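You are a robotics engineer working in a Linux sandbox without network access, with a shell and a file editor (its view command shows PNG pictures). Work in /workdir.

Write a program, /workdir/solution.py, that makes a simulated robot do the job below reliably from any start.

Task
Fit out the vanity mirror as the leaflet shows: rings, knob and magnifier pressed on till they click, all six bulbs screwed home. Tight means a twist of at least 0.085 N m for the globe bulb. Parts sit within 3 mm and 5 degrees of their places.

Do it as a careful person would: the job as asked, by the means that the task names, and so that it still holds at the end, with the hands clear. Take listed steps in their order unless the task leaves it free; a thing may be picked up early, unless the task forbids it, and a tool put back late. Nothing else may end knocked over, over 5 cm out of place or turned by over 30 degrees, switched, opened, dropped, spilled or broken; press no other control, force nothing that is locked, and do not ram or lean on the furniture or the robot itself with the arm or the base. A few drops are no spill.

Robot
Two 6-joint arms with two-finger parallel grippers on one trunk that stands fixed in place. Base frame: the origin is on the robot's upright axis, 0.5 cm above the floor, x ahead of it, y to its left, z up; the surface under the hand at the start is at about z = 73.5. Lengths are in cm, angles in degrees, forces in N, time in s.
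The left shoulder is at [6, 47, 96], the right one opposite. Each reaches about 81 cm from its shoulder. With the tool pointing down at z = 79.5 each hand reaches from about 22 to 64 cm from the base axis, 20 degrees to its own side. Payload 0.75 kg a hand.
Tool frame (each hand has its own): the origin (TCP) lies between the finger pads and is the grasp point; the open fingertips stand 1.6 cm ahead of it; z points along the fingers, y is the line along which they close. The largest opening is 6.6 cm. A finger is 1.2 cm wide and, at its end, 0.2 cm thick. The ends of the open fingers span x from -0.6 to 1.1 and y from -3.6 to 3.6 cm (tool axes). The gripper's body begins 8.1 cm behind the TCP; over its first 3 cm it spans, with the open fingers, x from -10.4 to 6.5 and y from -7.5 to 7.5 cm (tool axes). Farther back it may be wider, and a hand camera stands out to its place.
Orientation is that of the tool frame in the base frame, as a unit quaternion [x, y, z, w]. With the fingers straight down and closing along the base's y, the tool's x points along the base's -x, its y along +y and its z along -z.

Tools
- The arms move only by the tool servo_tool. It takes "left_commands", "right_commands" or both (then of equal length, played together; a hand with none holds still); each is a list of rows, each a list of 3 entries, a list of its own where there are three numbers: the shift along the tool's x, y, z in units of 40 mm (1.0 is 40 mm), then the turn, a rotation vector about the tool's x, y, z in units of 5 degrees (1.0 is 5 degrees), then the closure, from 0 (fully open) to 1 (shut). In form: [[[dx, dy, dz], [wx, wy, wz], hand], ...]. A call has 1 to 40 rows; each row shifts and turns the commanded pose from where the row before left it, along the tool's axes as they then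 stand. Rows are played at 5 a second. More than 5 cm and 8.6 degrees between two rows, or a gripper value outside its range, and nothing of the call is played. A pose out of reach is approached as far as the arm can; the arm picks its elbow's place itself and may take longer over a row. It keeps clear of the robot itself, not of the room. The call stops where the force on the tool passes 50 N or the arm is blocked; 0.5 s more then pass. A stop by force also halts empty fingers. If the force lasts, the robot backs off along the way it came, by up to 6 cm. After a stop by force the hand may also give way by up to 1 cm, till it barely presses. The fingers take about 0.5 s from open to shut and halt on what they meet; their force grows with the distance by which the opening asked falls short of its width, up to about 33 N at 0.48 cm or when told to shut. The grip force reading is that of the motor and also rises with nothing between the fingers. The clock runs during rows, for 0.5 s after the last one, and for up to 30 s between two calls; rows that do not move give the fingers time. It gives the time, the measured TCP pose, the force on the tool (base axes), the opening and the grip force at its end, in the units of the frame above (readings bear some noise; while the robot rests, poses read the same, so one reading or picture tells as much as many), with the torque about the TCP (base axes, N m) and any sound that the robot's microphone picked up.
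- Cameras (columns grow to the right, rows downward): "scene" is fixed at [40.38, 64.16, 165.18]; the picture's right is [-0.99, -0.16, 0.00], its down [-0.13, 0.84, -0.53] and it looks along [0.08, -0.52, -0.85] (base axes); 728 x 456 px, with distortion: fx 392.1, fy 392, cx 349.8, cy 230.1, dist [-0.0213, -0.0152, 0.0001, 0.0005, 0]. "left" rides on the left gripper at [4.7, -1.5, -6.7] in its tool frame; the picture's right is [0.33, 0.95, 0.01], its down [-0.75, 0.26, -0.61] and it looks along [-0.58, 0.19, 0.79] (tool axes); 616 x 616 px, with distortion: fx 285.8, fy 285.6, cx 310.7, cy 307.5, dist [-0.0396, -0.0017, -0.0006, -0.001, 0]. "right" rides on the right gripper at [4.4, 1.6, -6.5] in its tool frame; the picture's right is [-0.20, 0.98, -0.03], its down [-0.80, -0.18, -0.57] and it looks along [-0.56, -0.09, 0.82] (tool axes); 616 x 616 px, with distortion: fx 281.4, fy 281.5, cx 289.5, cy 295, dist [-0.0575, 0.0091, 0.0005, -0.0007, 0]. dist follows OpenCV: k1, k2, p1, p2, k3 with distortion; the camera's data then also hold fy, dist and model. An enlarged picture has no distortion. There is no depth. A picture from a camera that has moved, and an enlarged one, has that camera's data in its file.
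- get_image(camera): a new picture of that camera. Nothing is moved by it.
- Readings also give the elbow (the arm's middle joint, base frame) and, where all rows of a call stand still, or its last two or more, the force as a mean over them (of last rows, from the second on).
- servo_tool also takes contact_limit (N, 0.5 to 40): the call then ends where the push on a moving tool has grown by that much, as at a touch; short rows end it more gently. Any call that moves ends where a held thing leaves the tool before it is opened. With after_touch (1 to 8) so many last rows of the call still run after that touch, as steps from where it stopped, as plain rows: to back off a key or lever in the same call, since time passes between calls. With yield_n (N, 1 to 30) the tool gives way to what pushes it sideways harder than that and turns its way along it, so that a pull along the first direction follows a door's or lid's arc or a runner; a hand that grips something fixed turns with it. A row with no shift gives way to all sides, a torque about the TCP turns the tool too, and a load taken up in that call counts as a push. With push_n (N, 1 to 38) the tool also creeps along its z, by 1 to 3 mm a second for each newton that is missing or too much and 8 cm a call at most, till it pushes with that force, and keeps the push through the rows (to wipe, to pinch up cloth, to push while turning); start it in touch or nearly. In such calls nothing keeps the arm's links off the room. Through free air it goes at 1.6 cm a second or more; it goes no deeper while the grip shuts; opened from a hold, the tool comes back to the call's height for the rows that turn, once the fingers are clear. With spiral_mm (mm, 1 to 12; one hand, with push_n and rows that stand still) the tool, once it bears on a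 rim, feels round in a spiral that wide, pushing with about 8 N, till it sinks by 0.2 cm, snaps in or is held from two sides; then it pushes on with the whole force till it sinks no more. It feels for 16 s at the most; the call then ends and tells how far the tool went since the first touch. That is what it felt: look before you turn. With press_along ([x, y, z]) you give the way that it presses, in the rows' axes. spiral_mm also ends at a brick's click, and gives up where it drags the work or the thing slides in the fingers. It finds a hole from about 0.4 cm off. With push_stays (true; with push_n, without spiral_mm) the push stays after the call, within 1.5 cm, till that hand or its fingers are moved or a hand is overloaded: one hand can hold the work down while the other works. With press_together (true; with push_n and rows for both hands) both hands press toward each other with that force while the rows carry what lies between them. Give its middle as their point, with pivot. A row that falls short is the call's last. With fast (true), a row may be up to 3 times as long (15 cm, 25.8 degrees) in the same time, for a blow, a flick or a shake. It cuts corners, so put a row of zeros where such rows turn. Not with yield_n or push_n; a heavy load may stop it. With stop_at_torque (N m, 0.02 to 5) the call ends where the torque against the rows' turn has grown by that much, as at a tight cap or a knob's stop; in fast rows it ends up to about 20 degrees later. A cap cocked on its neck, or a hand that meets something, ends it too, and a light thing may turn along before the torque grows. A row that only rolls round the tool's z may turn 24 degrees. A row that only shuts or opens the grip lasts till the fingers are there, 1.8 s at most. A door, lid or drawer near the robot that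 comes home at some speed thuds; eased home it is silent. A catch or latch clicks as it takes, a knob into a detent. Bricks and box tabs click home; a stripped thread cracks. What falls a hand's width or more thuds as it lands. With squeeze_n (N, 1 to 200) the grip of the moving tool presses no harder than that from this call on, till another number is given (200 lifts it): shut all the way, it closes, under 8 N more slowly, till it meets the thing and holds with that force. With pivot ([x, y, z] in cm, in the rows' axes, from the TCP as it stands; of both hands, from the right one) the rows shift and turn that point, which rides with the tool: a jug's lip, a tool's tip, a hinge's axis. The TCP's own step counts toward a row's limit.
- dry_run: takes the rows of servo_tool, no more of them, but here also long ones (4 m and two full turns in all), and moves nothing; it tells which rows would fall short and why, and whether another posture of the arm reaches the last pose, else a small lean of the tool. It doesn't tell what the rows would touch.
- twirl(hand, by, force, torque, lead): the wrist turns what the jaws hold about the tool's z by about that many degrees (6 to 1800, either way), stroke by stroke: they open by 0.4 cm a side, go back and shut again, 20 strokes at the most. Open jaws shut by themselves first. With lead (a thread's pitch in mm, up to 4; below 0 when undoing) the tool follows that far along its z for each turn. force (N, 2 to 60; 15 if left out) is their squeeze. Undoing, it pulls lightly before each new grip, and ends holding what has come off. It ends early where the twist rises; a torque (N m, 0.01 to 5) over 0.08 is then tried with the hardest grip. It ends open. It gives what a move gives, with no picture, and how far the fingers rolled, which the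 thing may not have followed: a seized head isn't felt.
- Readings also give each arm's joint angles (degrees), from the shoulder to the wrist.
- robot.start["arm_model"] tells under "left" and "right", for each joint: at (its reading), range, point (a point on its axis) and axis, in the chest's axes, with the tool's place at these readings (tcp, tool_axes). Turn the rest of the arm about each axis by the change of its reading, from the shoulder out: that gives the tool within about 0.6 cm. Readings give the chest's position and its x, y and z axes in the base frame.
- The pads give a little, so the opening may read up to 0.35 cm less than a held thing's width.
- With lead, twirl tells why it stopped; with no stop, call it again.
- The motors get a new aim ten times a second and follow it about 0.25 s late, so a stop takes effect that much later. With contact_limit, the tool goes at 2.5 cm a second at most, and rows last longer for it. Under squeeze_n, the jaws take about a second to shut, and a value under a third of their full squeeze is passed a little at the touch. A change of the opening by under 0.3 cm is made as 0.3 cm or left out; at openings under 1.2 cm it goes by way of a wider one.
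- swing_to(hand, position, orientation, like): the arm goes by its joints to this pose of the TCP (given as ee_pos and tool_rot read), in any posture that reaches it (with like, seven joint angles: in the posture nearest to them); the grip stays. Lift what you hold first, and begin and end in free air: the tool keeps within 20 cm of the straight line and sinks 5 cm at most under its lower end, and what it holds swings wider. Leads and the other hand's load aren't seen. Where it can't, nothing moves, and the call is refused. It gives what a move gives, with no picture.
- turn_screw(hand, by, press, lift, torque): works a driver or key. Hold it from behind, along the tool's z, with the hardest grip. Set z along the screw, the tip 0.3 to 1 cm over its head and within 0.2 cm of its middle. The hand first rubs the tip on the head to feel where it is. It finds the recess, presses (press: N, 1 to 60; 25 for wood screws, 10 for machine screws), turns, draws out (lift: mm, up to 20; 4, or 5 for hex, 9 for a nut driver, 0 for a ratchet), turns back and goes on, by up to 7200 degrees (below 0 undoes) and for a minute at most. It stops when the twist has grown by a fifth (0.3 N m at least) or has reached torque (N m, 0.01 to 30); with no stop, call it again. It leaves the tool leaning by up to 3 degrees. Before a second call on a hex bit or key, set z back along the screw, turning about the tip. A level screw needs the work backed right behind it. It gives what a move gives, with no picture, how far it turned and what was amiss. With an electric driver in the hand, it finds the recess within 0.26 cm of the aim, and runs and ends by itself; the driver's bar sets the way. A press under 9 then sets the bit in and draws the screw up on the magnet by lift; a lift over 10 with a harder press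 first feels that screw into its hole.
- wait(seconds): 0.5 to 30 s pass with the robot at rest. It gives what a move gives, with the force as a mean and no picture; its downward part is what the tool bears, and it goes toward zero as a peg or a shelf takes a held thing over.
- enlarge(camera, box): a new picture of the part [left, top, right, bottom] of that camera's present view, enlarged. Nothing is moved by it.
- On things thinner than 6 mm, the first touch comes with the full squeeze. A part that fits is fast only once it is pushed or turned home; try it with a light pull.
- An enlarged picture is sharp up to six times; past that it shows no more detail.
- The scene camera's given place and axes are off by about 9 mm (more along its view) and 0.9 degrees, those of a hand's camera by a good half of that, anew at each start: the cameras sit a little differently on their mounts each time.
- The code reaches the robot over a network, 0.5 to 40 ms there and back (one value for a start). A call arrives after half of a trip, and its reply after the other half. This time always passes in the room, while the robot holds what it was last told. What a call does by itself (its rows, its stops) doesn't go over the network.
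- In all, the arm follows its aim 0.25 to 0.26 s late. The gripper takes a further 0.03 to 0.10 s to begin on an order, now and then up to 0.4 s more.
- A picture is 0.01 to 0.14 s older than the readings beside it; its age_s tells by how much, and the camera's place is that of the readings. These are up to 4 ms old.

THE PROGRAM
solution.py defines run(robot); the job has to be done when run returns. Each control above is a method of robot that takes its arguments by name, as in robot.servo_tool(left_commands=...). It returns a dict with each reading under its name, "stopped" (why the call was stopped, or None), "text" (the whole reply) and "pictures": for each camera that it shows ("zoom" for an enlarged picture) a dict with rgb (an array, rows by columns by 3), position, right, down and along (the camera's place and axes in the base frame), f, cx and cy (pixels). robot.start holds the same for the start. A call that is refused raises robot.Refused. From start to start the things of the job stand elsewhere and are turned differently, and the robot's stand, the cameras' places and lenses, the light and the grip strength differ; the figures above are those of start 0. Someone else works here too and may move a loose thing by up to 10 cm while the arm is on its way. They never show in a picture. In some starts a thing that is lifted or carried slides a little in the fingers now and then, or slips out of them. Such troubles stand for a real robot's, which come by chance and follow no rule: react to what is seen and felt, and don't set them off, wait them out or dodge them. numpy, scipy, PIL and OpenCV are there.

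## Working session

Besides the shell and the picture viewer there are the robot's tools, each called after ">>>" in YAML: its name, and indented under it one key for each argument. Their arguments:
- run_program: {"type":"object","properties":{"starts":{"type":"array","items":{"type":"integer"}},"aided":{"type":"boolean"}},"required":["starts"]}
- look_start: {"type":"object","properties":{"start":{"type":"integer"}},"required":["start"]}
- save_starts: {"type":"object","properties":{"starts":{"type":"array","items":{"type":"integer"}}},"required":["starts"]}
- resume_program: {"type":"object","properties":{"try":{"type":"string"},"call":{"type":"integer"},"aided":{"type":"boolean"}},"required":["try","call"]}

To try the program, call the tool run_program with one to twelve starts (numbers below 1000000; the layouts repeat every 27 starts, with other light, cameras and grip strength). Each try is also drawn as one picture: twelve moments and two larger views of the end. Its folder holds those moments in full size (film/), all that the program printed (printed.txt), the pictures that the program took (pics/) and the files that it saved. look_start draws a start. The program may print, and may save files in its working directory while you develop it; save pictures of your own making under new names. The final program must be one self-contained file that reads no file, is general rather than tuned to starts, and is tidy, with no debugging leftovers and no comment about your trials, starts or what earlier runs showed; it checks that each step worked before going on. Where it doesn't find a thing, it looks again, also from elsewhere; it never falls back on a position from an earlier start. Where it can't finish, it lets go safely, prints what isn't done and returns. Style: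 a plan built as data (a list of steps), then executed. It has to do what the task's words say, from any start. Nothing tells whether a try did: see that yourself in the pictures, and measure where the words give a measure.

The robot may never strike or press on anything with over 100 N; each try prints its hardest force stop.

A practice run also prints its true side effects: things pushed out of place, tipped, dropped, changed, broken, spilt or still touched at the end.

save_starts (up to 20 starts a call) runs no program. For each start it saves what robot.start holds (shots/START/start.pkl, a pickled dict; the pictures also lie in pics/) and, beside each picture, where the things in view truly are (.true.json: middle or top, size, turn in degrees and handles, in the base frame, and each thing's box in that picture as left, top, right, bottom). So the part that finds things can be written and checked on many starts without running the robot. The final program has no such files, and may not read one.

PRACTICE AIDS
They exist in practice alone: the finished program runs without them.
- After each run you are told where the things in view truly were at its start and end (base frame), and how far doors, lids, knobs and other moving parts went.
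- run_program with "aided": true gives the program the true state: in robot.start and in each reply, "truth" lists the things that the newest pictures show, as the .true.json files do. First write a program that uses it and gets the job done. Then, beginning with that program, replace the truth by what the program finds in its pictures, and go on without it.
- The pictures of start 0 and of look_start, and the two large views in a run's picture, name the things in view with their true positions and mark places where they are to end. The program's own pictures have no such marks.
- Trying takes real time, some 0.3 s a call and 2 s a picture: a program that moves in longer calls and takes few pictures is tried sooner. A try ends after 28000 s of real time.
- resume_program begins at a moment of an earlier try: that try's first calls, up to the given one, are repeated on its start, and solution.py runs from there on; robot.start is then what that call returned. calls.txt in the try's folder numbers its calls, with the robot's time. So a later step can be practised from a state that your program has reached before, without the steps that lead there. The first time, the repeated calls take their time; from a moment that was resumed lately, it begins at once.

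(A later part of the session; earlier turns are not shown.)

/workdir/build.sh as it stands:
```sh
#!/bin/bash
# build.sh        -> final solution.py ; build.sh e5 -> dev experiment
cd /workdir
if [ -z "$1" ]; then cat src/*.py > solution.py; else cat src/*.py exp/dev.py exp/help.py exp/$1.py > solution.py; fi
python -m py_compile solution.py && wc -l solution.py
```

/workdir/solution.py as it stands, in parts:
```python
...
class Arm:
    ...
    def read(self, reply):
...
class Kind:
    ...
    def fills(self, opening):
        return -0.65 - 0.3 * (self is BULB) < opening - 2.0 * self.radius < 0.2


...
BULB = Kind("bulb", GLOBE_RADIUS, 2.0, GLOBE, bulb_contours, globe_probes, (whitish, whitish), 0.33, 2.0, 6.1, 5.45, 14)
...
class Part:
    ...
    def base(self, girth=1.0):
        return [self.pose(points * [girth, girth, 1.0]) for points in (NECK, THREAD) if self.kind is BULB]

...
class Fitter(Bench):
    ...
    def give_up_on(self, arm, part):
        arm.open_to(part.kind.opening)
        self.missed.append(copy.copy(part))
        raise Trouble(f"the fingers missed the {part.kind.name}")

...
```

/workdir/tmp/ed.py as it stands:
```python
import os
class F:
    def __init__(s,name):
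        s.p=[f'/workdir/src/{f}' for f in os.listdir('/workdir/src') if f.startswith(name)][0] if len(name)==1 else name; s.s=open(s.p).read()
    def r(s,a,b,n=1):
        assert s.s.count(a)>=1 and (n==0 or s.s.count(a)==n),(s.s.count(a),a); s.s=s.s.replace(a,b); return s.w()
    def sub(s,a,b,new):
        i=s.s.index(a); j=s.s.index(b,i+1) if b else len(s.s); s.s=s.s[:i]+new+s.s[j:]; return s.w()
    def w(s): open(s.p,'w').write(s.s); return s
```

```bash
cd /workdir && cat src/g_bench.py
```

```text
# ---------------------------------------------------------------- the bench

PLATFORM = np.transpose(combinations((-20.0, 19.5), (-62.0, 62.0), (83.5,)))
RACK_TOP = np.transpose(combinations((-6.3, 6.3), (-9.8, 9.8), (2.1,)))
# The leaflet's frame lies in the middle of its front foot; it leans back along x.
LEAFLET_LAYERS = [np.transpose(combinations((0.365 * (top - 2.0) - 0.8, 21.0), (-22.0, 22.0), (top,)))
                  for top in np.arange(2.0, 29.0, 2.0)]
SWEEP = [posture + WAIST * waist for posture, waists in
         ((TUCKED, (45, -10)), (FOLDED, (0, 30, 60)), (STRETCHED, (60, 45, 30, 15, 0))) for waist in waists]
OTHER_VIEWPOINTS = np.array([[0, 0, 0, 0, 0, 0], [7, -6, 8, 0, 0, 25], [-8, 4, -6, 0, -6, -25]])


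@dataclass(eq=False)
class Part:
    kind: Kind
    pose: Pose

    def solids(self):
        if self.kind is not BULB:
            return [self.pose(self.kind.body)]
        return [self.pose.p + circle(radius, height, 24) for radius, height in ((2.0, 0.9), (1.75, 1.5), (1.3, 2.0))]

    def base(self, girth=1.0):
        return [self.pose(points * [girth, girth, 1.0]) for points in (NECK, THREAD) if self.kind is BULB]

    def outside(self):
        return [self.pose(self.kind.body)] + self.base()


@dataclass(eq=False)
class Step:
    """One part to be fitted: `placed` once it is on its peg or socket, `askew` if it has to come off again,
    `done` once it is fast."""
    kind: Kind
    seat: np.ndarray
    placed: bool = False
    done: bool = False
    askew: bool = False


def cells_of(points, cell=CELL):
    return np.round((np.asarray(points)[..., :2] - CHART_CORNER) / cell).astype(np.int32)


def paint(chart, points, value, cell=CELL):
    """Fills the convex outline of these points in a chart."""
    cv2.fillConvexPoly(chart, cv2.convexHull(cells_of(points, cell)[:, ::-1].copy()), float(value))


def disc(radius):
    return cv2.getStructuringElement(cv2.MORPH_ELLIPSE, (2 * round(radius) + 1,) * 2)


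class Terrain:
    """The height of everything on the table, widened by each of some margins."""

    FINE, MARGINS, PRICES = CELL / 2.0, (0.25, 0.75, 1.25, 2.0), (np.inf, 6.0, 2.0, 0.7)

    def __init__(self, table, solids):
        heights = np.full(2 * np.array(CHART_SIZE), table, np.float32)
        for points in sorted(solids, key=lambda points: points[:, 2].max()):
            paint(heights, points, points[:, 2].max(), self.FINE)
        self.layers = np.dstack([cv2.dilate(heights, disc(margin / self.FINE)) for margin in self.MARGINS])

    def gaps(self, points):
        """How far each point is above each layer."""
        cells = np.clip(cells_of(points, self.FINE), 0, np.array(self.layers.shape[:2]) - 1)
        return points[..., 2:] - self.layers[cells[..., 0], cells[..., 1]]

    def cramp(self, tools, opening):
        """A price for how near the gripper comes to things at each tool pose; infinite if it would touch."""
        near = np.any(self.gaps(tools(finger_points(opening))) < 0.0, axis=-2)
        near |= np.any(self.gaps(tools(GRIPPER_BODY)) < self.MARGINS, axis=-2)
        return np.where(near, self.PRICES, 0.0).max(-1)

    def hazard(self, way):
        """A price for how near to things a body passes, given its points at each stage of its way."""
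        return np.sum(np.maximum(1.5 - self.gaps(way).min(1), 0.0) @ [10.0, 3.0, 1.0, 0.5])


class Bench:
    """The two arms and what they have seen of the table."""

    def __init__(self, robot):
        self.calibration = Calibration()
        self.arms = [Arm(robot, hand, self.calibration) for hand in SIDE]
        self.plan, self.loose, self.missed, self.setbacks = [], [], [], 0
        self.rack = self.leaflet = self.on_table = None

    @property
    def mirror(self):
        return self.calibration.mirror()

    @property
    def table(self):
        return self.mirror.p[2] - PLATE_HEIGHT

    @property
    def clicked(self):
        return any(arm.clicked for arm in self.arms)

    def mounted(self, plan=None):
        return [Part(step.kind, self.mirror @ upright(step.seat + Z * self.height_of(step)))
                for step in plan or self.plan if step.placed]

    @staticmethod
    def height_of(step):
        return SCREWED_HOME if step.kind is BULB and step.done else step.kind.resting

    def terrain(self, without=None, plan=None, headroom=0.2):
        """The terrain as it is, or with another plan. Of the part `without`, which is to be gripped, only the
        core of a bulb's base counts."""
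        things = [self.mirror(SOCKET_BODY + socket) for socket in SOCKETS]
        things += [self.mirror(peg + circle(0.5, PEG_HEIGHT)) for peg in (THIN_PEG, THICK_PEG)]
        for part in self.loose + self.mounted(plan):
            things += part.base(0.6) if part is without else part.base() + part.solids()
        things += [self.rack(RACK_TOP)] if self.rack else []
        things += [self.leaflet(layer) for layer in LEAFLET_LAYERS] if self.leaflet else []
        return Terrain(self.table, [PLATFORM, self.mirror(PLATE_TOP)] + [points + Z * headroom for points in things])

    def terrain_before(self, step):
        return self.terrain(plan=[other for other in self.plan if other is not step])

    def supports(self):
        """A chart of the heights on which a part can lie."""
        heights = np.full(CHART_SIZE, self.table)
        for points in ([self.rack(RACK_TOP)] if self.rack else []) + [self.mirror(PLATE_TOP)]:
            paint(heights, points, points[0, 2])
        return heights

    # ------------------------------------------------------------ following the mirror

    def mirror_contours(self, view, pose):
        contours = plate_contours(view, pose)
        placed = [step for step in self.plan if step.placed]
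        for socket in SOCKETS:
            if not any(step.seat is socket for step in placed):
                contours += outline(view, pose, SOCKET_BODY + socket, BLUE)
        for step in placed:
            if step.kind is RING:
                contours += outline(view, pose, RING_BODY + step.seat, ANY_CHANGE, 0.6)
            elif step.kind is not BULB:
                contours += outline(view, pose, step.kind.body + step.seat, BLUE)
        return contours

    def hide(self, view, held=None):
        """Places a view and marks in it what stands in front of the mirror."""
        view.place()
        for part in self.loose + self.mounted():
            if part.kind is BULB:
                view.cover(part.pose(GLOBE), 4)
                view.cover(part.pose(np.r_[NECK, THREAD]) if part in self.loose else part.pose(NECK))
        if held is not None:
            for points in held.outside():
                view.cover(points, 6)

    def follow_mirror(self, view, held=None):
        """Fits the mirror to a view, searching ever more widely, and learns from it. Tells whether it was found."""
        self.hide(view, held)
        expected, shape = self.mirror, self.mirror_contours
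        doubt = self.calibration.expectation(view.arm.hand, view.q)
        deviation = math.sqrt(doubt[0, 0] + doubt[1, 1])
        loose = 9.0 * doubt + spread(1.0, 1.0, 0.0, 0.0, 0.0, 4.0)
        start = best_shift(view, shape, expected, [X, Y], np.clip(3.0 * deviation, 0.3, 2.5))
        fit = fit_pose(view, shape, expected, 9.0 * doubt, (8, 6, 4, 3, 2, 2), start)
        if fit.support < 0.75:
            starts = [best_shift(view, shape, expected @ upright(np.zeros(3), yaw), [X, Y], 2.0, 3.0) for yaw in (0, -3, 3)]
            fits = [fit_pose(view, shape, expected, loose, (18, 14, 10, 8, 6, 4, 3, 2, 2), start) for start in starts]
            fit = max([fit] + fits, key=lambda other: other.support * (other.matches > 80) + 0.1 * (other is fit))
        if fit.support < 0.6:
            fit = search_mirror(view, shape, expected.p[2], loose)
            fit.support *= fit.matches > 220
        if fit.support < 0.6 or fit.matches < 25:
            return False
        miss = expected.step_to(fit.pose)
        self.calibration.loosen_mirror(2.0 * max(norm(miss[:2]) - 3.0 * deviation, 0.0),
                                       2.0 * max(abs(miss[5]) - 3.0 * math.sqrt(doubt[5, 5]), 0.0))
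        self.calibration.learn(view.arm.hand, view.q, fit)
        view.place()
        return True

    def faces_mirror(self, view):
        return look_up(view, self.mirror(box_points((-13.0, 13.0), (-11.0, 11.0), (0.0, 0.0))), 55.0)[1].mean() > 0.5

    def blindness(self, arm, tools):
        """A price for how few of the mirror's corners and sockets the camera faces at each of these tool poses."""
        cameras = tools @ arm.mount
        rays = (self.mirror(np.r_[PLATE_TOP, GLASS_CORNERS, SOCKETS]) - cameras.p[..., None, :]) @ cameras.R
        return 2.0 * ramp(np.sum(np.abs(rays[..., :2]).max(-1) < 0.9 * rays[..., 2], axis=-1), 8.0, 1.0)

    # ------------------------------------------------------------ looking over the table

    def sweep(self, arm):
        views = []
        for posture in SWEEP:
            arm.swing(posture + OTHER_VIEWPOINTS[max(self.setbacks - 1, 0) % len(OTHER_VIEWPOINTS)])
            views.append(arm.look())
        arm.swing(HOME)
        return views

    def get_to_know(self):
        """Finds the mirror, calibrates each arm on it and takes stock of the table."""
        views = []
        for arm in self.arms:
            arm.jump(HOME)
        for arm in self.arms:
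            own = self.sweep(arm)
            if arm.find_mount(own) < 0.5:
                raise Trouble(f"the {arm.hand} camera does not show its fingers")
            for view in own:
                view.place()
            arm.palette = Palette(own)
            views += own
        self.find_mirror(views)
        for arm in self.arms:
            for back, height, lean, roll in ((14.0, 13.0, 0.0, 50.0), (14.0, 13.0, 0.0, -50.0), (8.0, 12.0, 30.0, 0.0)):
                toward = outward(arm.hand, self.mirror.p)
                pose = leaning(upright(self.mirror.p, toward)([-back, 0.0, height]), toward, lean, roll)
                if np.isfinite(arm.strain(pose)):
                    arm.swing(arm.joints(pose))
                    self.follow_mirror(arm.look())
            arm.swing(HOME)
        self.take_stock(views)

    def find_mirror(self, views):
        height, fits = USUAL_TABLE + PLATE_HEIGHT, []
        for view in views:
            view.place()
            fits.append(search_mirror(view, self.mirror_contours, height, spread([1.5] * 3, [4.0] * 3)))
        merits = [fit.matches * (fit.support > 0.7) for fit in fits]
        if max(merits) < 180:
            raise Trouble("the mirror is nowhere to be seen")
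        best = fits[np.argmax(merits)].pose
        self.calibration.place_mirror(upright([*best.p[:2], height], heading(best.R[:, 0])), [3.0, 3.0, 0.8, 6.0])
        for k in np.argsort(merits)[::-1]:
            if merits[k] >= 180:
                self.follow_mirror(views[k])

    def survey(self):
        """Looks over the whole table again, starting with both arms at home."""
        self.loose, views = [], [view for arm in self.arms for view in self.sweep(arm)]
        self.calibration.loosen_mirror(0.3, 1.0)
        for view in views:
            if self.faces_mirror(view):
                self.follow_mirror(view)
        self.take_stock(views)

    def take_stock(self, views):
        """Finds the table's outline, the leaflet, the rack and the parts that are not yet fast."""
        self.loose = []
        for view in views:
            self.hide(view)
        for arm in self.arms:
            frame = self.mirror(np.concatenate([segment([x, -12.5, 0.0], [x, 12.5, 0.0], 20) for x in (-14.2, 14.2)]))
            arm.palette.learn_white(colours_at([view for view in views if view.arm is arm], frame))
        self.rack, green = self.find_rack(views), chart_of(views, self.table, greenish) > 0.3
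        _, labels, stats, _ = cv2.connectedComponentsWithStats(cv2.morphologyEx(np.uint8(green), cv2.MORPH_OPEN, disc(2)))
        large = 1 + np.flatnonzero(stats[1:, cv2.CC_STAT_AREA] > 600)
        self.on_table = np.zeros(CHART_SIZE, np.uint8)
        paint(self.on_table, np.r_[CHART[np.isin(labels, large)], self.mirror(PLATE_TOP)[:, :2]], 1)
        self.leaflet = self.find_leaflet(views)
        for step in self.plan:
            step.placed = step.done or self.sits_on_seat(step, views)
            if step.placed and step.askew:
                step.placed = False
                self.loose.append(Part(step.kind, self.mirror @ upright(step.seat + 0.5 * Z)))
                self.missed.append(self.loose[-1])
        searched = cv2.dilate(self.on_table, disc(2))
        for points in [self.mirror(seat + circle(2.0, 0.0)) for seat in SOCKETS] + [p.solids()[0] for p in self.mounted()]:
            paint(searched, points, 0)
        for view in views:
            self.hide(view)
            if self.leaflet:
                view.cover(self.leaflet(np.r_[LEAFLET_LAYERS[0] * [1, 1, 0] + X, LEAFLET_LAYERS[-1][:2]]))
        self.find_parts(views, searched > 0)

    def find_rack(self, views):
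        place, match = best_place(chart_of(views, self.table + 2.1, golden), RACK_PATCHES, range(0, 180, 2), self.table)
        return place if match > 0.5 else None

    def find_leaflet(self, views):
        for view in views:
            view.cover(self.mirror(np.r_[PLATE_TOP, PLATE_TOP - Z * PLATE_HEIGHT]), 5)
        chart = -chart_of(views, self.table, greenish) * cv2.erode(self.on_table, disc(3))
        place, match = best_place(chart, LEAFLET_PATCHES, range(-40, 41, 2), self.table)
        return place if match > 0.3 else None

    def sits_on_seat(self, step, views):
        for view in views:
            view.place()
        kind, marks = step.kind, []
        pose = self.mirror @ upright(step.seat + Z * (kind.resting - 0.4 * (kind is BULB)))
        shape = globe_contours if kind is BULB else kind.contours
        for view in nearest_views(views, pose.p)[:3]:
            if kind is RING:
                tones = view.arm.palette.tones(look_up(view, pose(circle(1.75, 1.1)))[0])
                marks.append(0.8 * np.mean(golden(*tones) + 1.0 - whitish(*tones)))
            else:
                start = best_shift(view, shape, pose, [Z, np.zeros(3)], 0.5, 1.0)
                marks.append(fit_pose(view, shape, start, spread([0.15] * 3, [0.1] * 3), (3, 2, 2)).support)
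        return np.mean(marks) > (0.5 if step.placed else 0.62) if marks else step.placed

    def misses_at(self, kind, position):
        return sum(part.kind is kind and norm(part.pose.p - position) < 1.5 for part in self.missed)

    def find_parts(self, views, searched):
        """Takes the likeliest place of any kind of part that is still wanted, again and again. The more
        setbacks there were, the fainter a sign will do, but not where a close look has twice shown nothing."""
        leniency = 1.0 - 0.1 * max(self.setbacks - 2, 0)
        wanted = {kind: count - sum(part.kind is kind for part in self.loose + self.mounted()) for kind, count in PARTS}
        supports = self.supports()
        evidence = {kind: evidence_of(kind, views, supports, searched) * np.where(supports > self.table, 0.8, 1.0)
                    for kind in wanted if wanted[kind]}
        while any(wanted.values()):
            kind = max((kind for kind in wanted if wanted[kind]), key=lambda kind: evidence[kind].max())
            cell = np.unravel_index(evidence[kind].argmax(), CHART_SIZE)
            if evidence[kind][cell] < 0.35 * leniency:
                break
            pose = upright(np.r_[CHART[cell], supports[cell] + kind.lying])
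            clearness = evidence[kind][cell] * distinctness(kind, nearest_views(views, pose.p), pose)
            if clearness < kind.distinctness * leniency ** 2 or self.misses_at(kind, pose.p) > 1:
                evidence[kind][np.linalg.norm(chart_points(supports + kind.lying) - pose.p, axis=-1) < 1.7] = 0.0
                continue
            self.loose.append(Part(kind, self.lie_of_bulb(views, pose.p) if kind is BULB else pose))
            wanted[kind] -= 1
            for other, chart in evidence.items():
                paint(chart, pose(circle(0.85 * (kind.radius + other.radius), 0.0)), 0.0)

    def support_under(self, points):
        cells = np.clip(cells_of(points), 0, np.array(CHART_SIZE) - 1)
        return self.supports()[cells[..., 0], cells[..., 1]]

    def lie_of_bulb(self, views, position, before=None):
        """The pose of a bulb whose globe is about here, by where the nearest views show its base."""
        views = nearest_views(views, position)
        if before is None:
            position = globe_centre(views, globe_centre(views, position))
        floor = self.support_under(position)
        if self.table < floor < self.mirror.p[2] and position[2] - floor > 2.55:
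            return upright(position)
        poses = bulb_at(position, *combinations(range(0, 360, 8), (30.0, 54.0, LYING_TILT, 102.0)))
        threads = poses(THREAD[::6])
        scores = -0.1 * ramp(np.abs((threads[..., 2] - self.support_under(threads)).min(1) - 0.3), 0.5, 1.2)
        if before is not None:
            scores += 0.25 * (poses.R[:, :, 2] @ before.R[:, 2] > 0.97)
        for view in views:
            centre = fit_pose(view, globe_contours, upright(position), spread([0.3] * 3, [0.1] * 3), (5, 3, 2)).pose.p
            scores += base_scores(view, poses.shifted(centre - position)) / len(views)
        return poses[scores.argmax()]
```

```bash
cd /workdir && cat src/e_arm.py; sed -n 1,160p src/f_search.py; sed -n 193,260p src/f_search.py
```

```text
# ---------------------------------------------------------------- arms

LOWEST = np.array([-170.0, -100.0, 25.0, -160.0, 10.0, -171.0])
HIGHEST = np.array([170.0, 70.0, 150.0, 160.0, 121.0, 171.0])
EASY_MARGINS, SPARE_MARGINS = np.array([[10.0, 3.0, 12.0, 30.0, 25.0, 12.0], [4.0, 4.0, 13.0, 10.0, 7.0, 8.0]])
TUCKED, FOLDED, HOME, STRETCHED = np.array([[0.0, -15.0, 120.0, 0.0, 100.0, 0.0], [0.0, -15.0, 120.0, 0.0, 77.0, 0.0],
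                                            [0.0, 2.0, 103.0, 0.0, 75.0, 0.0], [0.0, 35.0, 54.0, 0.0, 91.0, 0.0]])
WAIST, TWIST = np.eye(6)[[0, 5]]


def refined(hand, q, tool, turn_spread):
    """Joint readings made finer by a reading of the tool's pose."""
    weights = 1.0 / np.square([0.01] * 3 + [turn_spread] * 3)
    slopes, stiffness = jacobian(hand, q), np.eye(6) / 0.04 ** 2
    pull = slopes.T * weights
    return q + np.linalg.solve(pull @ slopes + stiffness, pull @ forward(hand, q).step_to(tool))


def closure_for(opening):
    return float(np.clip(1.0 - opening / FULL_OPENING, 0.0, 1.0))


def camera_pose(picture):
    left, _, right = np.linalg.svd(np.array([picture["right"], picture["down"], picture["along"]], float).T)
    return Pose(left @ right, np.array(picture["position"], float))


class Arm:
    """One arm, led along paths of joint angles. A soft joint trails its command by its friction, so each
    joint's command leads it by as much as it has been found to need in that direction."""

    STIFFNESS = np.array([4.0, 4.5, 4.0, 2.0, 2.5, 0.3])
    USUAL_LEADS = np.array([[0.15, -0.2, 0.0, 0.2, 0.2, 0.1], [-0.15, -2.2, -0.65, -0.2, -0.35, -0.1]])
    NEGLIGIBLE = np.array([0.015, 0.015, 0.025, 0.05, 0.05, 0.1])

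    def __init__(self, robot, hand, calibration):
        self.robot, self.hand, self.calibration = robot, hand, calibration
        self.closure, self.clicked, self.palette, self.load, self.shunned = 0.0, False, None, None, []
        self.stops_in_a_row = 0
        self.read(robot.start)
        self.q = np.delete(robot.start["arm_model"][hand]["at"], 2).astype(float)
        self.command, self.way, self.leads = self.q.copy(), -np.ones(6), self.USUAL_LEADS.copy()
        self.given_mount = forward(hand, self.q).inverse() @ camera_pose(robot.start["pictures"][hand])
        self.mount = self.given_mount

    def read(self, reply):
        def reading(name):
            return np.array(reply[f"{self.hand}_{name}"], float)

        tool = Pose(Rotation.from_quat(reading("tool_rot")).as_matrix(), reading("ee_pos"))
        self.q = refined(self.hand, np.delete(reading("joint angles"), 2), tool, 0.05)
        self.force = reading("mean force" if f"{self.hand}_mean force" in reply else "wrist_force")
        self.torque, self.opening = reading("torque"), float(reading("grip_width"))
        self.stopped = reply.get("stopped")
        self.stops_in_a_row = self.stops_in_a_row + 1 if self.stopped else 0
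        self.listen(reply)

    def listen(self, reply):
        self.clicked |= any(sound in str(reply.get("heard")) for sound in ("snap", "click"))

    @property
    def pose(self):
        return self.calibration.tool(self.hand, self.q)

    @property
    def at_home(self):
        return bool(np.abs(self.q - HOME).max() < 6.0)

    def carried(self):
        """The load, which is kept in the tool's frame, as it stands in the room."""
        return self.load and replace(self.load, pose=self.pose @ self.load.pose)

    def strain(self, poses):
        """How near the arm is at each of these true tool poses to its limits, or to a posture in which something
        went wrong; infinite beyond the limits."""
        q = self.calibration.joints(self.hand, poses)
        room = np.minimum(q - LOWEST, HIGHEST - q)
        cost = 3.0 * np.sum(ramp(room, EASY_MARGINS, 0.0) ** 2, axis=-1) + (q[..., 3] / 110.0) ** 2
        for posture in self.shunned:
            cost += 4.0 * ramp(np.linalg.norm(q - posture, axis=-1), 70.0, 0.0)
        return np.where(np.all(room >= 0.0, axis=-1), cost, np.inf)

    def reaches(self, pose):
        q = self.calibration.joints(self.hand, pose)
        return bool(np.all((q > LOWEST - SPARE_MARGINS) & (q < HIGHEST + SPARE_MARGINS)))

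    def joints(self, pose):
        """The joint readings for a true tool pose."""
        if not self.reaches(pose):
            raise Trouble(f"the {self.hand} arm cannot reach that far")
        return self.calibration.joints(self.hand, pose)

    def jump(self, goal):
        """Swings to these joint readings by the robot's own means, which also makes its command known."""
        tool = forward(self.hand, goal)
        self.read(self.robot.swing_to(hand=self.hand, position=list(tool.p), like=list(np.insert(goal, 2, 0.0)),
                                      orientation=list(Rotation.from_matrix(tool.R).as_quat())))
        self.command = np.array(goal, float)

    def play(self, rows, command, **options):
        """Plays rows that end at this command, unless they are stopped."""
        self.read(self.robot.servo_tool(**{f"{self.hand}_commands": rows}, **options))
        self.command = self.q.copy() if self.stopped else command

    def send(self, commands, **options):
        """Plays commanded joint angles, one row for each; a step too long for a row is split."""
        rows, ends, before = [], [], self.command
        for command in commands:
            step = forward(self.hand, before).step_to(forward(self.hand, command))
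            pieces = int(max(norm(step[:3]) / 4.5, norm(step[3:]) / 7.8)) + 1
            for end in segment(before, command, pieces + 1)[1:]:
                shift = forward(self.hand, before).inverse() @ forward(self.hand, end)
                rows.append([list(shift.p / 4.0), list(turn_of(shift.R) / 5.0), self.closure])
                ends.append(end)
                before = end
        for first in range(0, len(rows), 40):
            self.play(rows[first:first + 40], ends[first:first + 40][-1], **options)
            if self.stopped:
                return False
        return True

    def lead(self):
        return np.where(self.way > 0.0, self.leads[0], self.leads[1])

    def follow(self, path, free=True, **options):
        """Moves through these joint readings and tells whether it got through unstopped. On short ways
        through free air it learns the leads."""
        start, reached, command, commands = self.q, self.q, self.command, []
        for q in path:
            moving = (np.abs(q - reached) > self.NEGLIGIBLE) | (self.way * (q - reached) > 0.0) & (reached != start)
            self.way = np.where(moving, np.sign(q - reached), self.way)
            reached = np.where(moving, q, reached)
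            command = np.where(moving, reached + self.lead(), command)
            commands.append(command)
        if not self.send(commands, **options):
            return False
        if free and len(path) < 10:
            slid = (self.way * (self.q - start) > 0.3) & (self.way == [[1.0], [-1.0]])
            self.leads += 0.17 * slid * (self.command - self.q - self.lead())
        return True

    def move(self, path):
        """Follows a path through free air."""
        if not self.follow(path):
            raise Trouble(f"the {self.hand} arm was stopped: {self.stopped}")

    def arc(self, start, goal):
        """The joint readings along the even way between two postures."""
        length = norm(forward(self.hand, goal).p - forward(self.hand, start).p)
        return list(segment(start, goal, int(max(length / 3.2, np.abs(goal - start).max() / 6.0)) + 2)[1:])

    def swing(self, goal):
        self.move(self.arc(self.q, goal) + [goal])

    def line(self, goal, pace):
        """The joint readings along the straight way to a pose, easing out at the end."""
        start = self.pose
        step = start.step_to(goal)
        count = int(max(norm(step[:3]) / pace, norm(step[3:]) / 5.0)) + 1
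        shares = np.r_[np.arange(1, count) / count, 1.0 - 0.5 / count, 1.0 - 0.2 / count, 1.0, 1.0]
        return [self.joints(start.nudged(share * step)) for share in shares]

    def glide(self, goal, pace=1.5):
        self.move(self.line(goal, pace))

    def settle(self, goal):
        """Comes straight down to a pose, and aims beyond it where friction keeps the hand too high or aside."""
        beyond = np.zeros(3)
        for _ in range(3):
            self.follow(self.line(goal.shifted(beyond), 1.0), free=False)
            off = self.pose.p - goal.p
            beyond = np.clip(beyond - 0.8 * off, -0.8, 0.8)
            if off[2] < 0.28 and norm(flat(off)) < 0.45 or self.stopped or not self.reaches(goal.shifted(beyond)):
                break

    def centre(self, posture):
        """Brings the open hand back to its place in a posture if it has sprung aside or up, or sagged far."""
        for _ in range(3):
            way_back = (posture - self.q) * (1.0 - TWIST)
            off = self.pose.p - self.calibration.tool(self.hand, self.q + way_back).p
            if norm(flat(off)) > 0.35 or not -0.8 < off[2] < 0.4:
                self.follow([self.q + share * way_back for share in (0.5, 0.8, 1.0, 1.0)])

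    def raised(self, pose, by):
        """The pose lifted by as much of this as the arm can."""
        lifts = np.linspace(0.0, by, 12)
        return pose.shifted(Z * max([0.0] + [h for h in lifts if np.isfinite(self.strain(pose.shifted(Z * h)))]))

    def rise(self, by):
        self.glide(self.raised(self.pose, by), 2.0)

    def back_off(self, by):
        """Rises from a touch."""
        self.follow(self.line(self.raised(self.pose, by), 1.5), free=False)

    def grip(self, opening, squeeze=200):
        self.closure = closure_for(opening)
        self.send([self.command] * (3 if squeeze == 200 else 6), squeeze_n=squeeze)

    def open_to(self, opening):
        """Opens the fingers; if they are caught in a ring, they are drawn out of it first."""
        self.grip(opening)
        if self.opening < 2.2 < opening - 1.0:
            self.grip(0.0)
            self.back_off(4.0)
            self.grip(opening)

    def roll(self, angle, opening, squeeze):
        """Sets the fingers and then rolls about the tool's z. Tells whether it got through unstopped."""
        count, waits = int(abs(angle) / 22.0) + 1, 5 * (closure_for(opening) != self.closure)
        self.closure = closure_for(opening)
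        steps = [0.0] * waits + [angle / count] * count + [0.0]
        self.play([[[0.0, 0.0, 0.0], [0.0, 0.0, step / 5.0], self.closure] for step in steps],
                  self.command + TWIST * SIDE[self.hand] * angle, squeeze_n=squeeze)
        return not self.stopped

    def feel_round(self):
        """Bears down and feels round in a spiral till what the fingers hold sinks into place."""
        rows = [[[0.0, 0.0, 0.0], [0.0, 0.0, 0.0], self.closure]] * 3
        self.play(rows, self.command, push_n=8, spiral_mm=3, press_along=list(-self.pose.R[2]))
        if not self.stopped:
            self.jump(self.q)

    def bear_down(self, point, force):
        """The change of the command that adds this force at a point which rests on something."""
        _, points, axes = links(self.hand, self.q)
        return np.cross(axes, point - points) @ force / 100.0 / self.STIFFNESS

    def look(self):
        reply = self.robot.get_image(camera=self.hand)
        self.listen(reply)
        picture = reply["pictures"][self.hand]
        self.q = refined(self.hand, self.q, camera_pose(picture) @ self.given_mount.inverse(), 0.02)
        view = HandView(picture, self)
        view.place()
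        return view

    def find_mount(self, views):
        """Learns from the open fingers' outline how the camera truly sits on the hand."""
        view, tool = copy.copy(views[0]), upright(np.zeros(3))
        view.image = np.max([other.image for other in views], axis=0)
        view.pose, view.covered = self.given_mount, np.zeros_like(view.covered)
        start = best_shift(view, open_fingers, tool, view.pose.R.T[:2], 1.3, 3.0, np.arange(-1.8, 1.9, 0.3))
        fit = fit_pose(view, open_fingers, tool, spread([0.6] * 3, [0.3] * 3), (12, 8, 5, 3, 2), start)
        self.mount = fit.pose.inverse() @ self.given_mount
        return fit.support


class HandView(View):
    """A picture from a hand's camera, which can be placed anew when more is known of the arm."""

    def __init__(self, picture, arm):
        super().__init__(picture)
        self.arm, self.q, self.opening = arm, arm.q, arm.opening

    def place(self):
        tool = self.arm.calibration.tool(self.arm.hand, self.q)
        self.pose = tool @ self.arm.mount
        self.covered[:] = 0
        cover_fingers(self, tool, self.opening)


# ---------------------------------------------------------------- searching the table

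CELL, CHART_CORNER, CHART_SIZE = 0.5, np.array([10.0, -75.0]), (190, 300)
CHART = CHART_CORNER + CELL * np.stack(np.indices(CHART_SIZE), -1)
USUAL_TABLE = 74.0
ON_THE_PLATFORM = np.transpose(combinations(range(10, 17), (*range(-30, -15), *range(15, 30)), (82.5,)))

# Rectangles (left, near, right, far, weight) in a thing's own frame; each is laid over those before it.
MIRROR_PATCHES = [(-18.0, -16.5, 18.0, 16.5, -1.0), (-15.0, -13.5, 15.0, 13.5, 1.0), (-8.3, -6.4, 8.3, 12.2, -0.3)]
RACK_PATCHES = [(-8.0, -11.5, 8.0, 11.5, -1.0), (-6.2, -9.7, 6.2, 9.7, 1.0)]
LEAFLET_PATCHES = [(-4.0, -24.0, 7.0, 24.0, -1.0), (0.0, -21.0, 7.0, 21.0, 1.0)]


def chart_points(height):
    return np.dstack([CHART, np.broadcast_to(height, CHART_SIZE)])


def look_up(view, points, farthest=75.0):
    """The colours at these points, and whether the view shows them from near enough."""
    uv = view.project(points)
    near = (view.depth(points) > 1.0) & (np.linalg.norm(points - view.pose.p, axis=-1) < farthest)
    return view.sample(uv), view.shows(uv) & near


def colours_at(views, points):
    sights = [look_up(view, points, 55.0) for view in views]
    return np.concatenate([colours[shown] for colours, shown in sights])


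def unclipped(colours, neutral):
    """These colours with their overexposed channels raised till they are as light, for this neutral colour, as
    the lightest channel."""
    return np.where(colours > 247.0, neutral * np.max(colours / neutral, axis=-1, keepdims=True), colours)


class Palette:
    """How one camera shows the green table, the robot's grey platform and the mirror's white frame."""

    def __init__(self, views):
        colours = colours_at(views, chart_points(USUAL_TABLE))
        colours = colours[colours[:, 1] > 40.0]
        greenness = colours[:, 1] / (colours[:, 0] + 1.0)
        self.table = np.median(colours[greenness > np.percentile(greenness, 70)], axis=0)
        self.grey = np.median(colours_at(views, ON_THE_PLATFORM), axis=0) * [1.015, 1.0, 0.98]
        self.white = self.table * [2.2, 1.8, 2.0]

    def learn_white(self, colours):
        if len(colours) > 10:
            self.white = unclipped(np.median(colours, axis=0), self.grey)

    def tones(self, colours):
        """How green these colours are, the table being 1, and how much yellower and lighter than white."""
        red, green, blue = np.moveaxis(np.log((unclipped(colours, self.white) + 8.0) / (self.white + 8.0)), -1, 0)
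        table = np.log((self.table + 8.0) / (self.white + 8.0))
        return (green - red) / max(table[1] - table[0], 0.08), red - blue, green


def greenish(green, yellow, light):
    return ramp(green, 0.35, 0.65) * ramp(light, -1.7, -1.4)


def whitish(green, yellow, light):
    return ramp(green, 0.65, 0.4) * ramp(yellow, 0.45, 0.3) * ramp(light, -0.5, -0.25)


def golden(green, yellow, light):
    return ramp(green, 0.0, -0.4) * ramp(yellow, 0.15, 0.3)


def gleaming(green, yellow, light):
    return np.maximum(golden(green, yellow, light), ramp(green, 0.65, 0.4) * ramp(light, -0.3, -0.1))


def black(green, yellow, light):
    return ramp(green, 0.9, 0.6) * ramp(yellow, 0.45, 0.3) * ramp(light, -0.55, -0.85)


def dusky(green, yellow, light):
    sheen = ramp(green, 0.5, 0.25) * ramp(yellow, 0.25, 0.12) * ramp(light, -0.1, -0.35)
    return np.maximum(black(green, yellow, light), sheen)


def shaded(green, yellow, light):
    return ramp(light, -0.25, -0.5)


def glassy(green, yellow, light):
    return ramp(green, 0.65, 0.4) * ramp(yellow, 0.5, 0.35)


def chart_of(views, height, likeness):
    """A plan of the level at this height: 1 where the views show the likeness, -1 where they don't."""
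    total, count = np.zeros(CHART_SIZE), np.zeros(CHART_SIZE)
    for view in views:
        colours, shown = look_up(view, chart_points(height))
        total += shown * (2.0 * likeness(*view.arm.palette.tones(colours)) - 1.0)
        count += shown
    return total / np.maximum(count, 1.0)


def best_place(chart, patches, yaws, height):
    """The upright pose at which the patches match the chart best, and how well, up to 1."""
    half = int(np.linalg.norm(np.abs(patches[0][:4]).reshape(2, 2).max(0)) / CELL) + 2
    offsets = CELL * (np.stack(np.indices((2 * half + 1,) * 2), -1) - half)
    best = (None, -1.0)
    for yaw in yaws:
        local, kernel = offsets @ turn(Z * yaw)[:2, :2], np.zeros(offsets.shape[:2])
        for *corners, weight in patches:
            kernel[np.all((local >= corners[:2]) & (local <= corners[2:]), axis=-1)] = weight
        match = cv2.filter2D(chart, -1, kernel / np.abs(kernel).sum(), borderType=cv2.BORDER_CONSTANT)
        if match.max() > best[1]:
            best = (upright([*CHART.reshape(-1, 2)[match.argmax()], height], yaw), match.max())
    return best


def search_mirror(view, shape, height, covariance):
    """The best fit of the mirror anywhere in the view."""
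    place, _ = best_place(chart_of([view], height, whitish), MIRROR_PATCHES, range(0, 360, 6), height)
    starts = [place @ upright(np.zeros(3), yaw) for yaw in (0.0, 90.0, 180.0, 270.0)]
    fits = [fit_pose(view, shape, start, covariance, (24, 18, 14, 10, 8, 6, 4, 3, 2, 2)) for start in starts]
    return max(fits, key=lambda fit: fit.support)


# ---------------------------------------------------------------- kinds of parts

RAYS = circle(1.0, 0.0, 12)


def disc_probes(kind, places, eye):
    """For an upright round part at each place: pairs of points just inside and just outside its outline,
    and a point on its near wall."""
    beyond = (places - eye)[:, :2] @ RAYS[:, :2].T > 0.0
    return (places[:, None] + (kind.radius - 0.45) * RAYS + Z * kind.height,
            places[:, None] + (kind.radius + 0.6) * RAYS + Z * kind.height * beyond[..., None],
            places + kind.radius * units((eye - places) * [1, 1, 0]) + Z * kind.height / 2.0)


def ring_probes(kind, places, eye):
    return *disc_probes(kind, places, eye)[:2], places + Z * kind.height


def wall_probes(kind, places, eye):
    """Points on the near wall, each paired with one on the top and one beyond the wall's mirror image."""
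    rays = (spin(Z, np.linspace(-65.0, 65.0, 7)) @ units((eye - places) * [1, 1, 0]).T).transpose(2, 0, 1)
    wall, top = places[:, None] + kind.radius * rays + Z * kind.height / 2.0, places + Z * kind.height
    return np.tile(wall, (1, 2, 1)), np.hstack([top[:, None] + (kind.radius - 0.9) * rays, wall - 2.2 * Z + 0.5 * rays]), top


def globe_probes(kind, places, eye):
    across = np.cross(places - eye, X)
    rays = RAYS[:, :2] @ units(np.stack([across, np.cross(places - eye, across)], 1))
    return places[:, None] + (kind.radius - 0.6) * rays, places[:, None] + (kind.radius + 0.6) * rays, places


@dataclass(frozen=True, eq=False)
class Kind:
    """`lying`, `entering` and `resting` are the heights of the part's frame: over the table, and over the
    mirror as it meets its peg or socket and when it has slid on."""


def evidence_of(kind, views, support, searched):
    """For each searched cell of the chart, how much the views look as if such a part lay there."""
    places = chart_points(support + kind.lying)[searched]
    total, count = np.zeros(CHART_SIZE), np.full(CHART_SIZE, 0.15)
    for view in views:
        inner, outer, mark = kind.probes(kind, places, view.pose.p)
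        (inside, shown), tones = look_up(view, inner, 65.0), view.arm.palette.tones
        likeness = kind.likenesses[0](*tones(inside)) * shown
        likeness *= 0.4 + 0.6 * kind.likenesses[1](*tones(look_up(view, mark)[0]))[:, None]
        likely, score = likeness.mean(1) > 0.2, np.zeros(len(places))
        edge = np.tanh(np.linalg.norm(inside[likely] - look_up(view, outer[likely])[0], axis=-1) / 30.0)
        score[likely] = np.sum(likeness[likely] * edge, axis=1) / shown[likely].sum(1)
        scores, weights = np.zeros(CHART_SIZE), np.zeros(CHART_SIZE)
        scores[searched] = score
        weights[searched] = ramp(shown.mean(1), 0.7, 1.0) * (35.0 / np.linalg.norm(places - view.pose.p, axis=1)) ** 2
        total += weights * 0.5 * (scores + cv2.dilate(scores, np.ones((3, 3))))
        count += weights
    return total / count


def nearest_views(views, position):
    views = [view for view in views if look_up(view, position + circle(2.5, 0.0, 12))[1].mean() > 0.8]
    return sorted(views, key=lambda view: norm(view.pose.p - position))[:5]


def distinctness(kind, views, pose):
    """How clearly the views show the outline of such a part near this pose."""
    shape = globe_contours if kind is BULB else kind.contours
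    return sum(contrast(view, shape, best_shift(view, shape, pose, [X, Y], 0.7, 1.0), np.zeros((1, 3)), 1.5)[0]
               for view in views) / max(len(views), 1)


def bulb_at(position, top_heading, tilt):
    rotation = spin(Z, top_heading) @ spin(Y, tilt)
    return Pose(rotation, position + np.zeros(rotation.shape[:-1]))


def base_scores(view, poses):
    """How well the view shows a bulb's base at each of these poses: by its edges, and by the table it hides."""
    axis = poses(segment(-2.3 * Z, -4.0 * Z, 6))
    colours, shown = look_up(view, axis)
    green = np.mean(shown * greenish(*view.arm.palette.tones(colours)), axis=1)
    gap = max(1.5, 0.12 * view.pixels_per_cm(poses.p[0]))
    edges = [contrast(view, base_contours, poses[k], np.zeros((1, 3)), gap)[0] for k in range(len(poses.p))]
    return np.array(edges) - 0.3 * green


def globe_centre(views, position):
    """Where the views' lines of sight to the globe near this position meet."""
    weights, sums = np.eye(3) * 0.01, position * 0.01
    for view in views:
        start = best_shift(view, globe_contours, upright(position), view.pose.R.T[:2], 1.4, 1.5)
        fit = fit_pose(view, globe_contours, start, spread([0.8] * 3, [0.1] * 3), (3, 2, 2))
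        ray = unit(fit.pose.p - view.pose.p)
        weight = (np.eye(3) - 0.9 * np.outer(ray, ray)) * fit.support ** 4
        weights, sums = weights + weight, sums + weight @ fit.pose.p
    return np.linalg.solve(weights, sums)
```

```bash
cd /workdir && cat > tmp/op.py <<'E'
import pickle,glob,collections,numpy as np,gc
D=collections.defaultdict(list)
for d in sorted(glob.glob('/workdir/runs/0[456]*/log.pkl')):
    try: L=pickle.load(open(d,'rb'))
    except Exception as e: continue
    for e in L:
        if e.get('tag')=='<pick' and e['result']:
            m=e['args'][1]; a=[a for a in e['state']['arms'] if a[1]==m[2]][0]
            D[m[3][1]].append(a[6])
    del L; gc.collect()
for k,v in D.items(): v=np.sort(v); print(k,len(v),v[:5],v[-8:])
E
timeout 500 python tmp/op.py
```

```text
knob 78 [2.44 2.44 2.44 2.45 2.45] [2.5  2.5  2.5  2.5  2.5  2.5  2.5  2.51]
magnifier 76 [5.12 5.12 5.12 5.13 5.14] [5.3  5.3  5.3  5.3  5.3  5.3  5.31 5.31]
ring 527 [3.28 3.5  3.5  3.5  3.5 ] [3.69 3.69 3.69 3.69 3.69 3.7  3.7  3.73]
bulb 632 [3.36 3.42 3.49 3.5  3.51] [3.86 3.86 3.88 3.89 3.91 3.91 3.92 4.03]
```

```bash
cd /workdir && python - <<'E'
exec(open('/workdir/tmp/ed.py').read())
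F('f').r('''    def fills(self, opening):
        return -0.65 - 0.3 * (self is BULB) < opening - 2.0 * self.radius < 0.2
''','''    def fills(self, opening, excess=0.2):
        return -0.65 - 0.3 * (self is BULB) < opening - 2.0 * self.radius < excess
''')
F('i').r('''        if not kind.fills(arm.opening):
            self.give_up_on(arm, part)''','''        if not kind.fills(arm.opening, excess=0.1):
            self.give_up_on(arm, part)''')
F('h').r('''    that much nearer to the fingertips and lean more."""''','''    that much nearer to the fingertips and lean more; with more `room` they keep farther from a bulb's base."""''')
E
./build.sh && awk 'length>124' solution.py | wc -l; python -m pyflakes solution.py 2>&1 | head; python - <<'E'
import re,collections,ast
s=open('/workdir/solution.py').read()
w=collections.Counter(re.findall(r'[A-Za-z_]\w*',s))
t=ast.parse(s)
for n in ast.walk(t):
    if isinstance(n,(ast.FunctionDef,ast.ClassDef)) and w[n.name]<2 and not n.name.startswith('__'): print('unused',n.name)
    if isinstance(n,ast.Name) and isinstance(n.ctx,ast.Store) and w[n.id]<2: print('unused',n.id)
    if isinstance(n,ast.Attribute) and isinstance(n.ctx,ast.Store) and w[n.attr]<2: print('unused attr',n.attr)
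E
grep -n "open(\|pickle\|truth\|DEV" solution.py; cp solution.py bak/solution_ctx12a.py; rm -rf bak/src_ctx12a; cp -r src bak/src_ctx12a
```

```text
2194 solution.py
2
python3.13: No module named pyflakes
```

```bash
cd /workdir && awk 'length>124 {print FILENAME": "FNR": "length": "$0}' src/*.py; awk 'length>120' solution.py | wc -l
```

```text
src/f_search.py: 148: 125:     return np.tile(wall, (1, 2, 1)), np.hstack([top[:, None] + (kind.radius - 0.9) * rays, wall - 2.2 * Z + 0.5 * rays]), top
src/i_fitter.py: 335: 125:                     opening = max([BULB.opening] + [wide for wide in (5.7, 6.2) if terrain.cramp(stroke, wide).max() <= 2.0])
11
```

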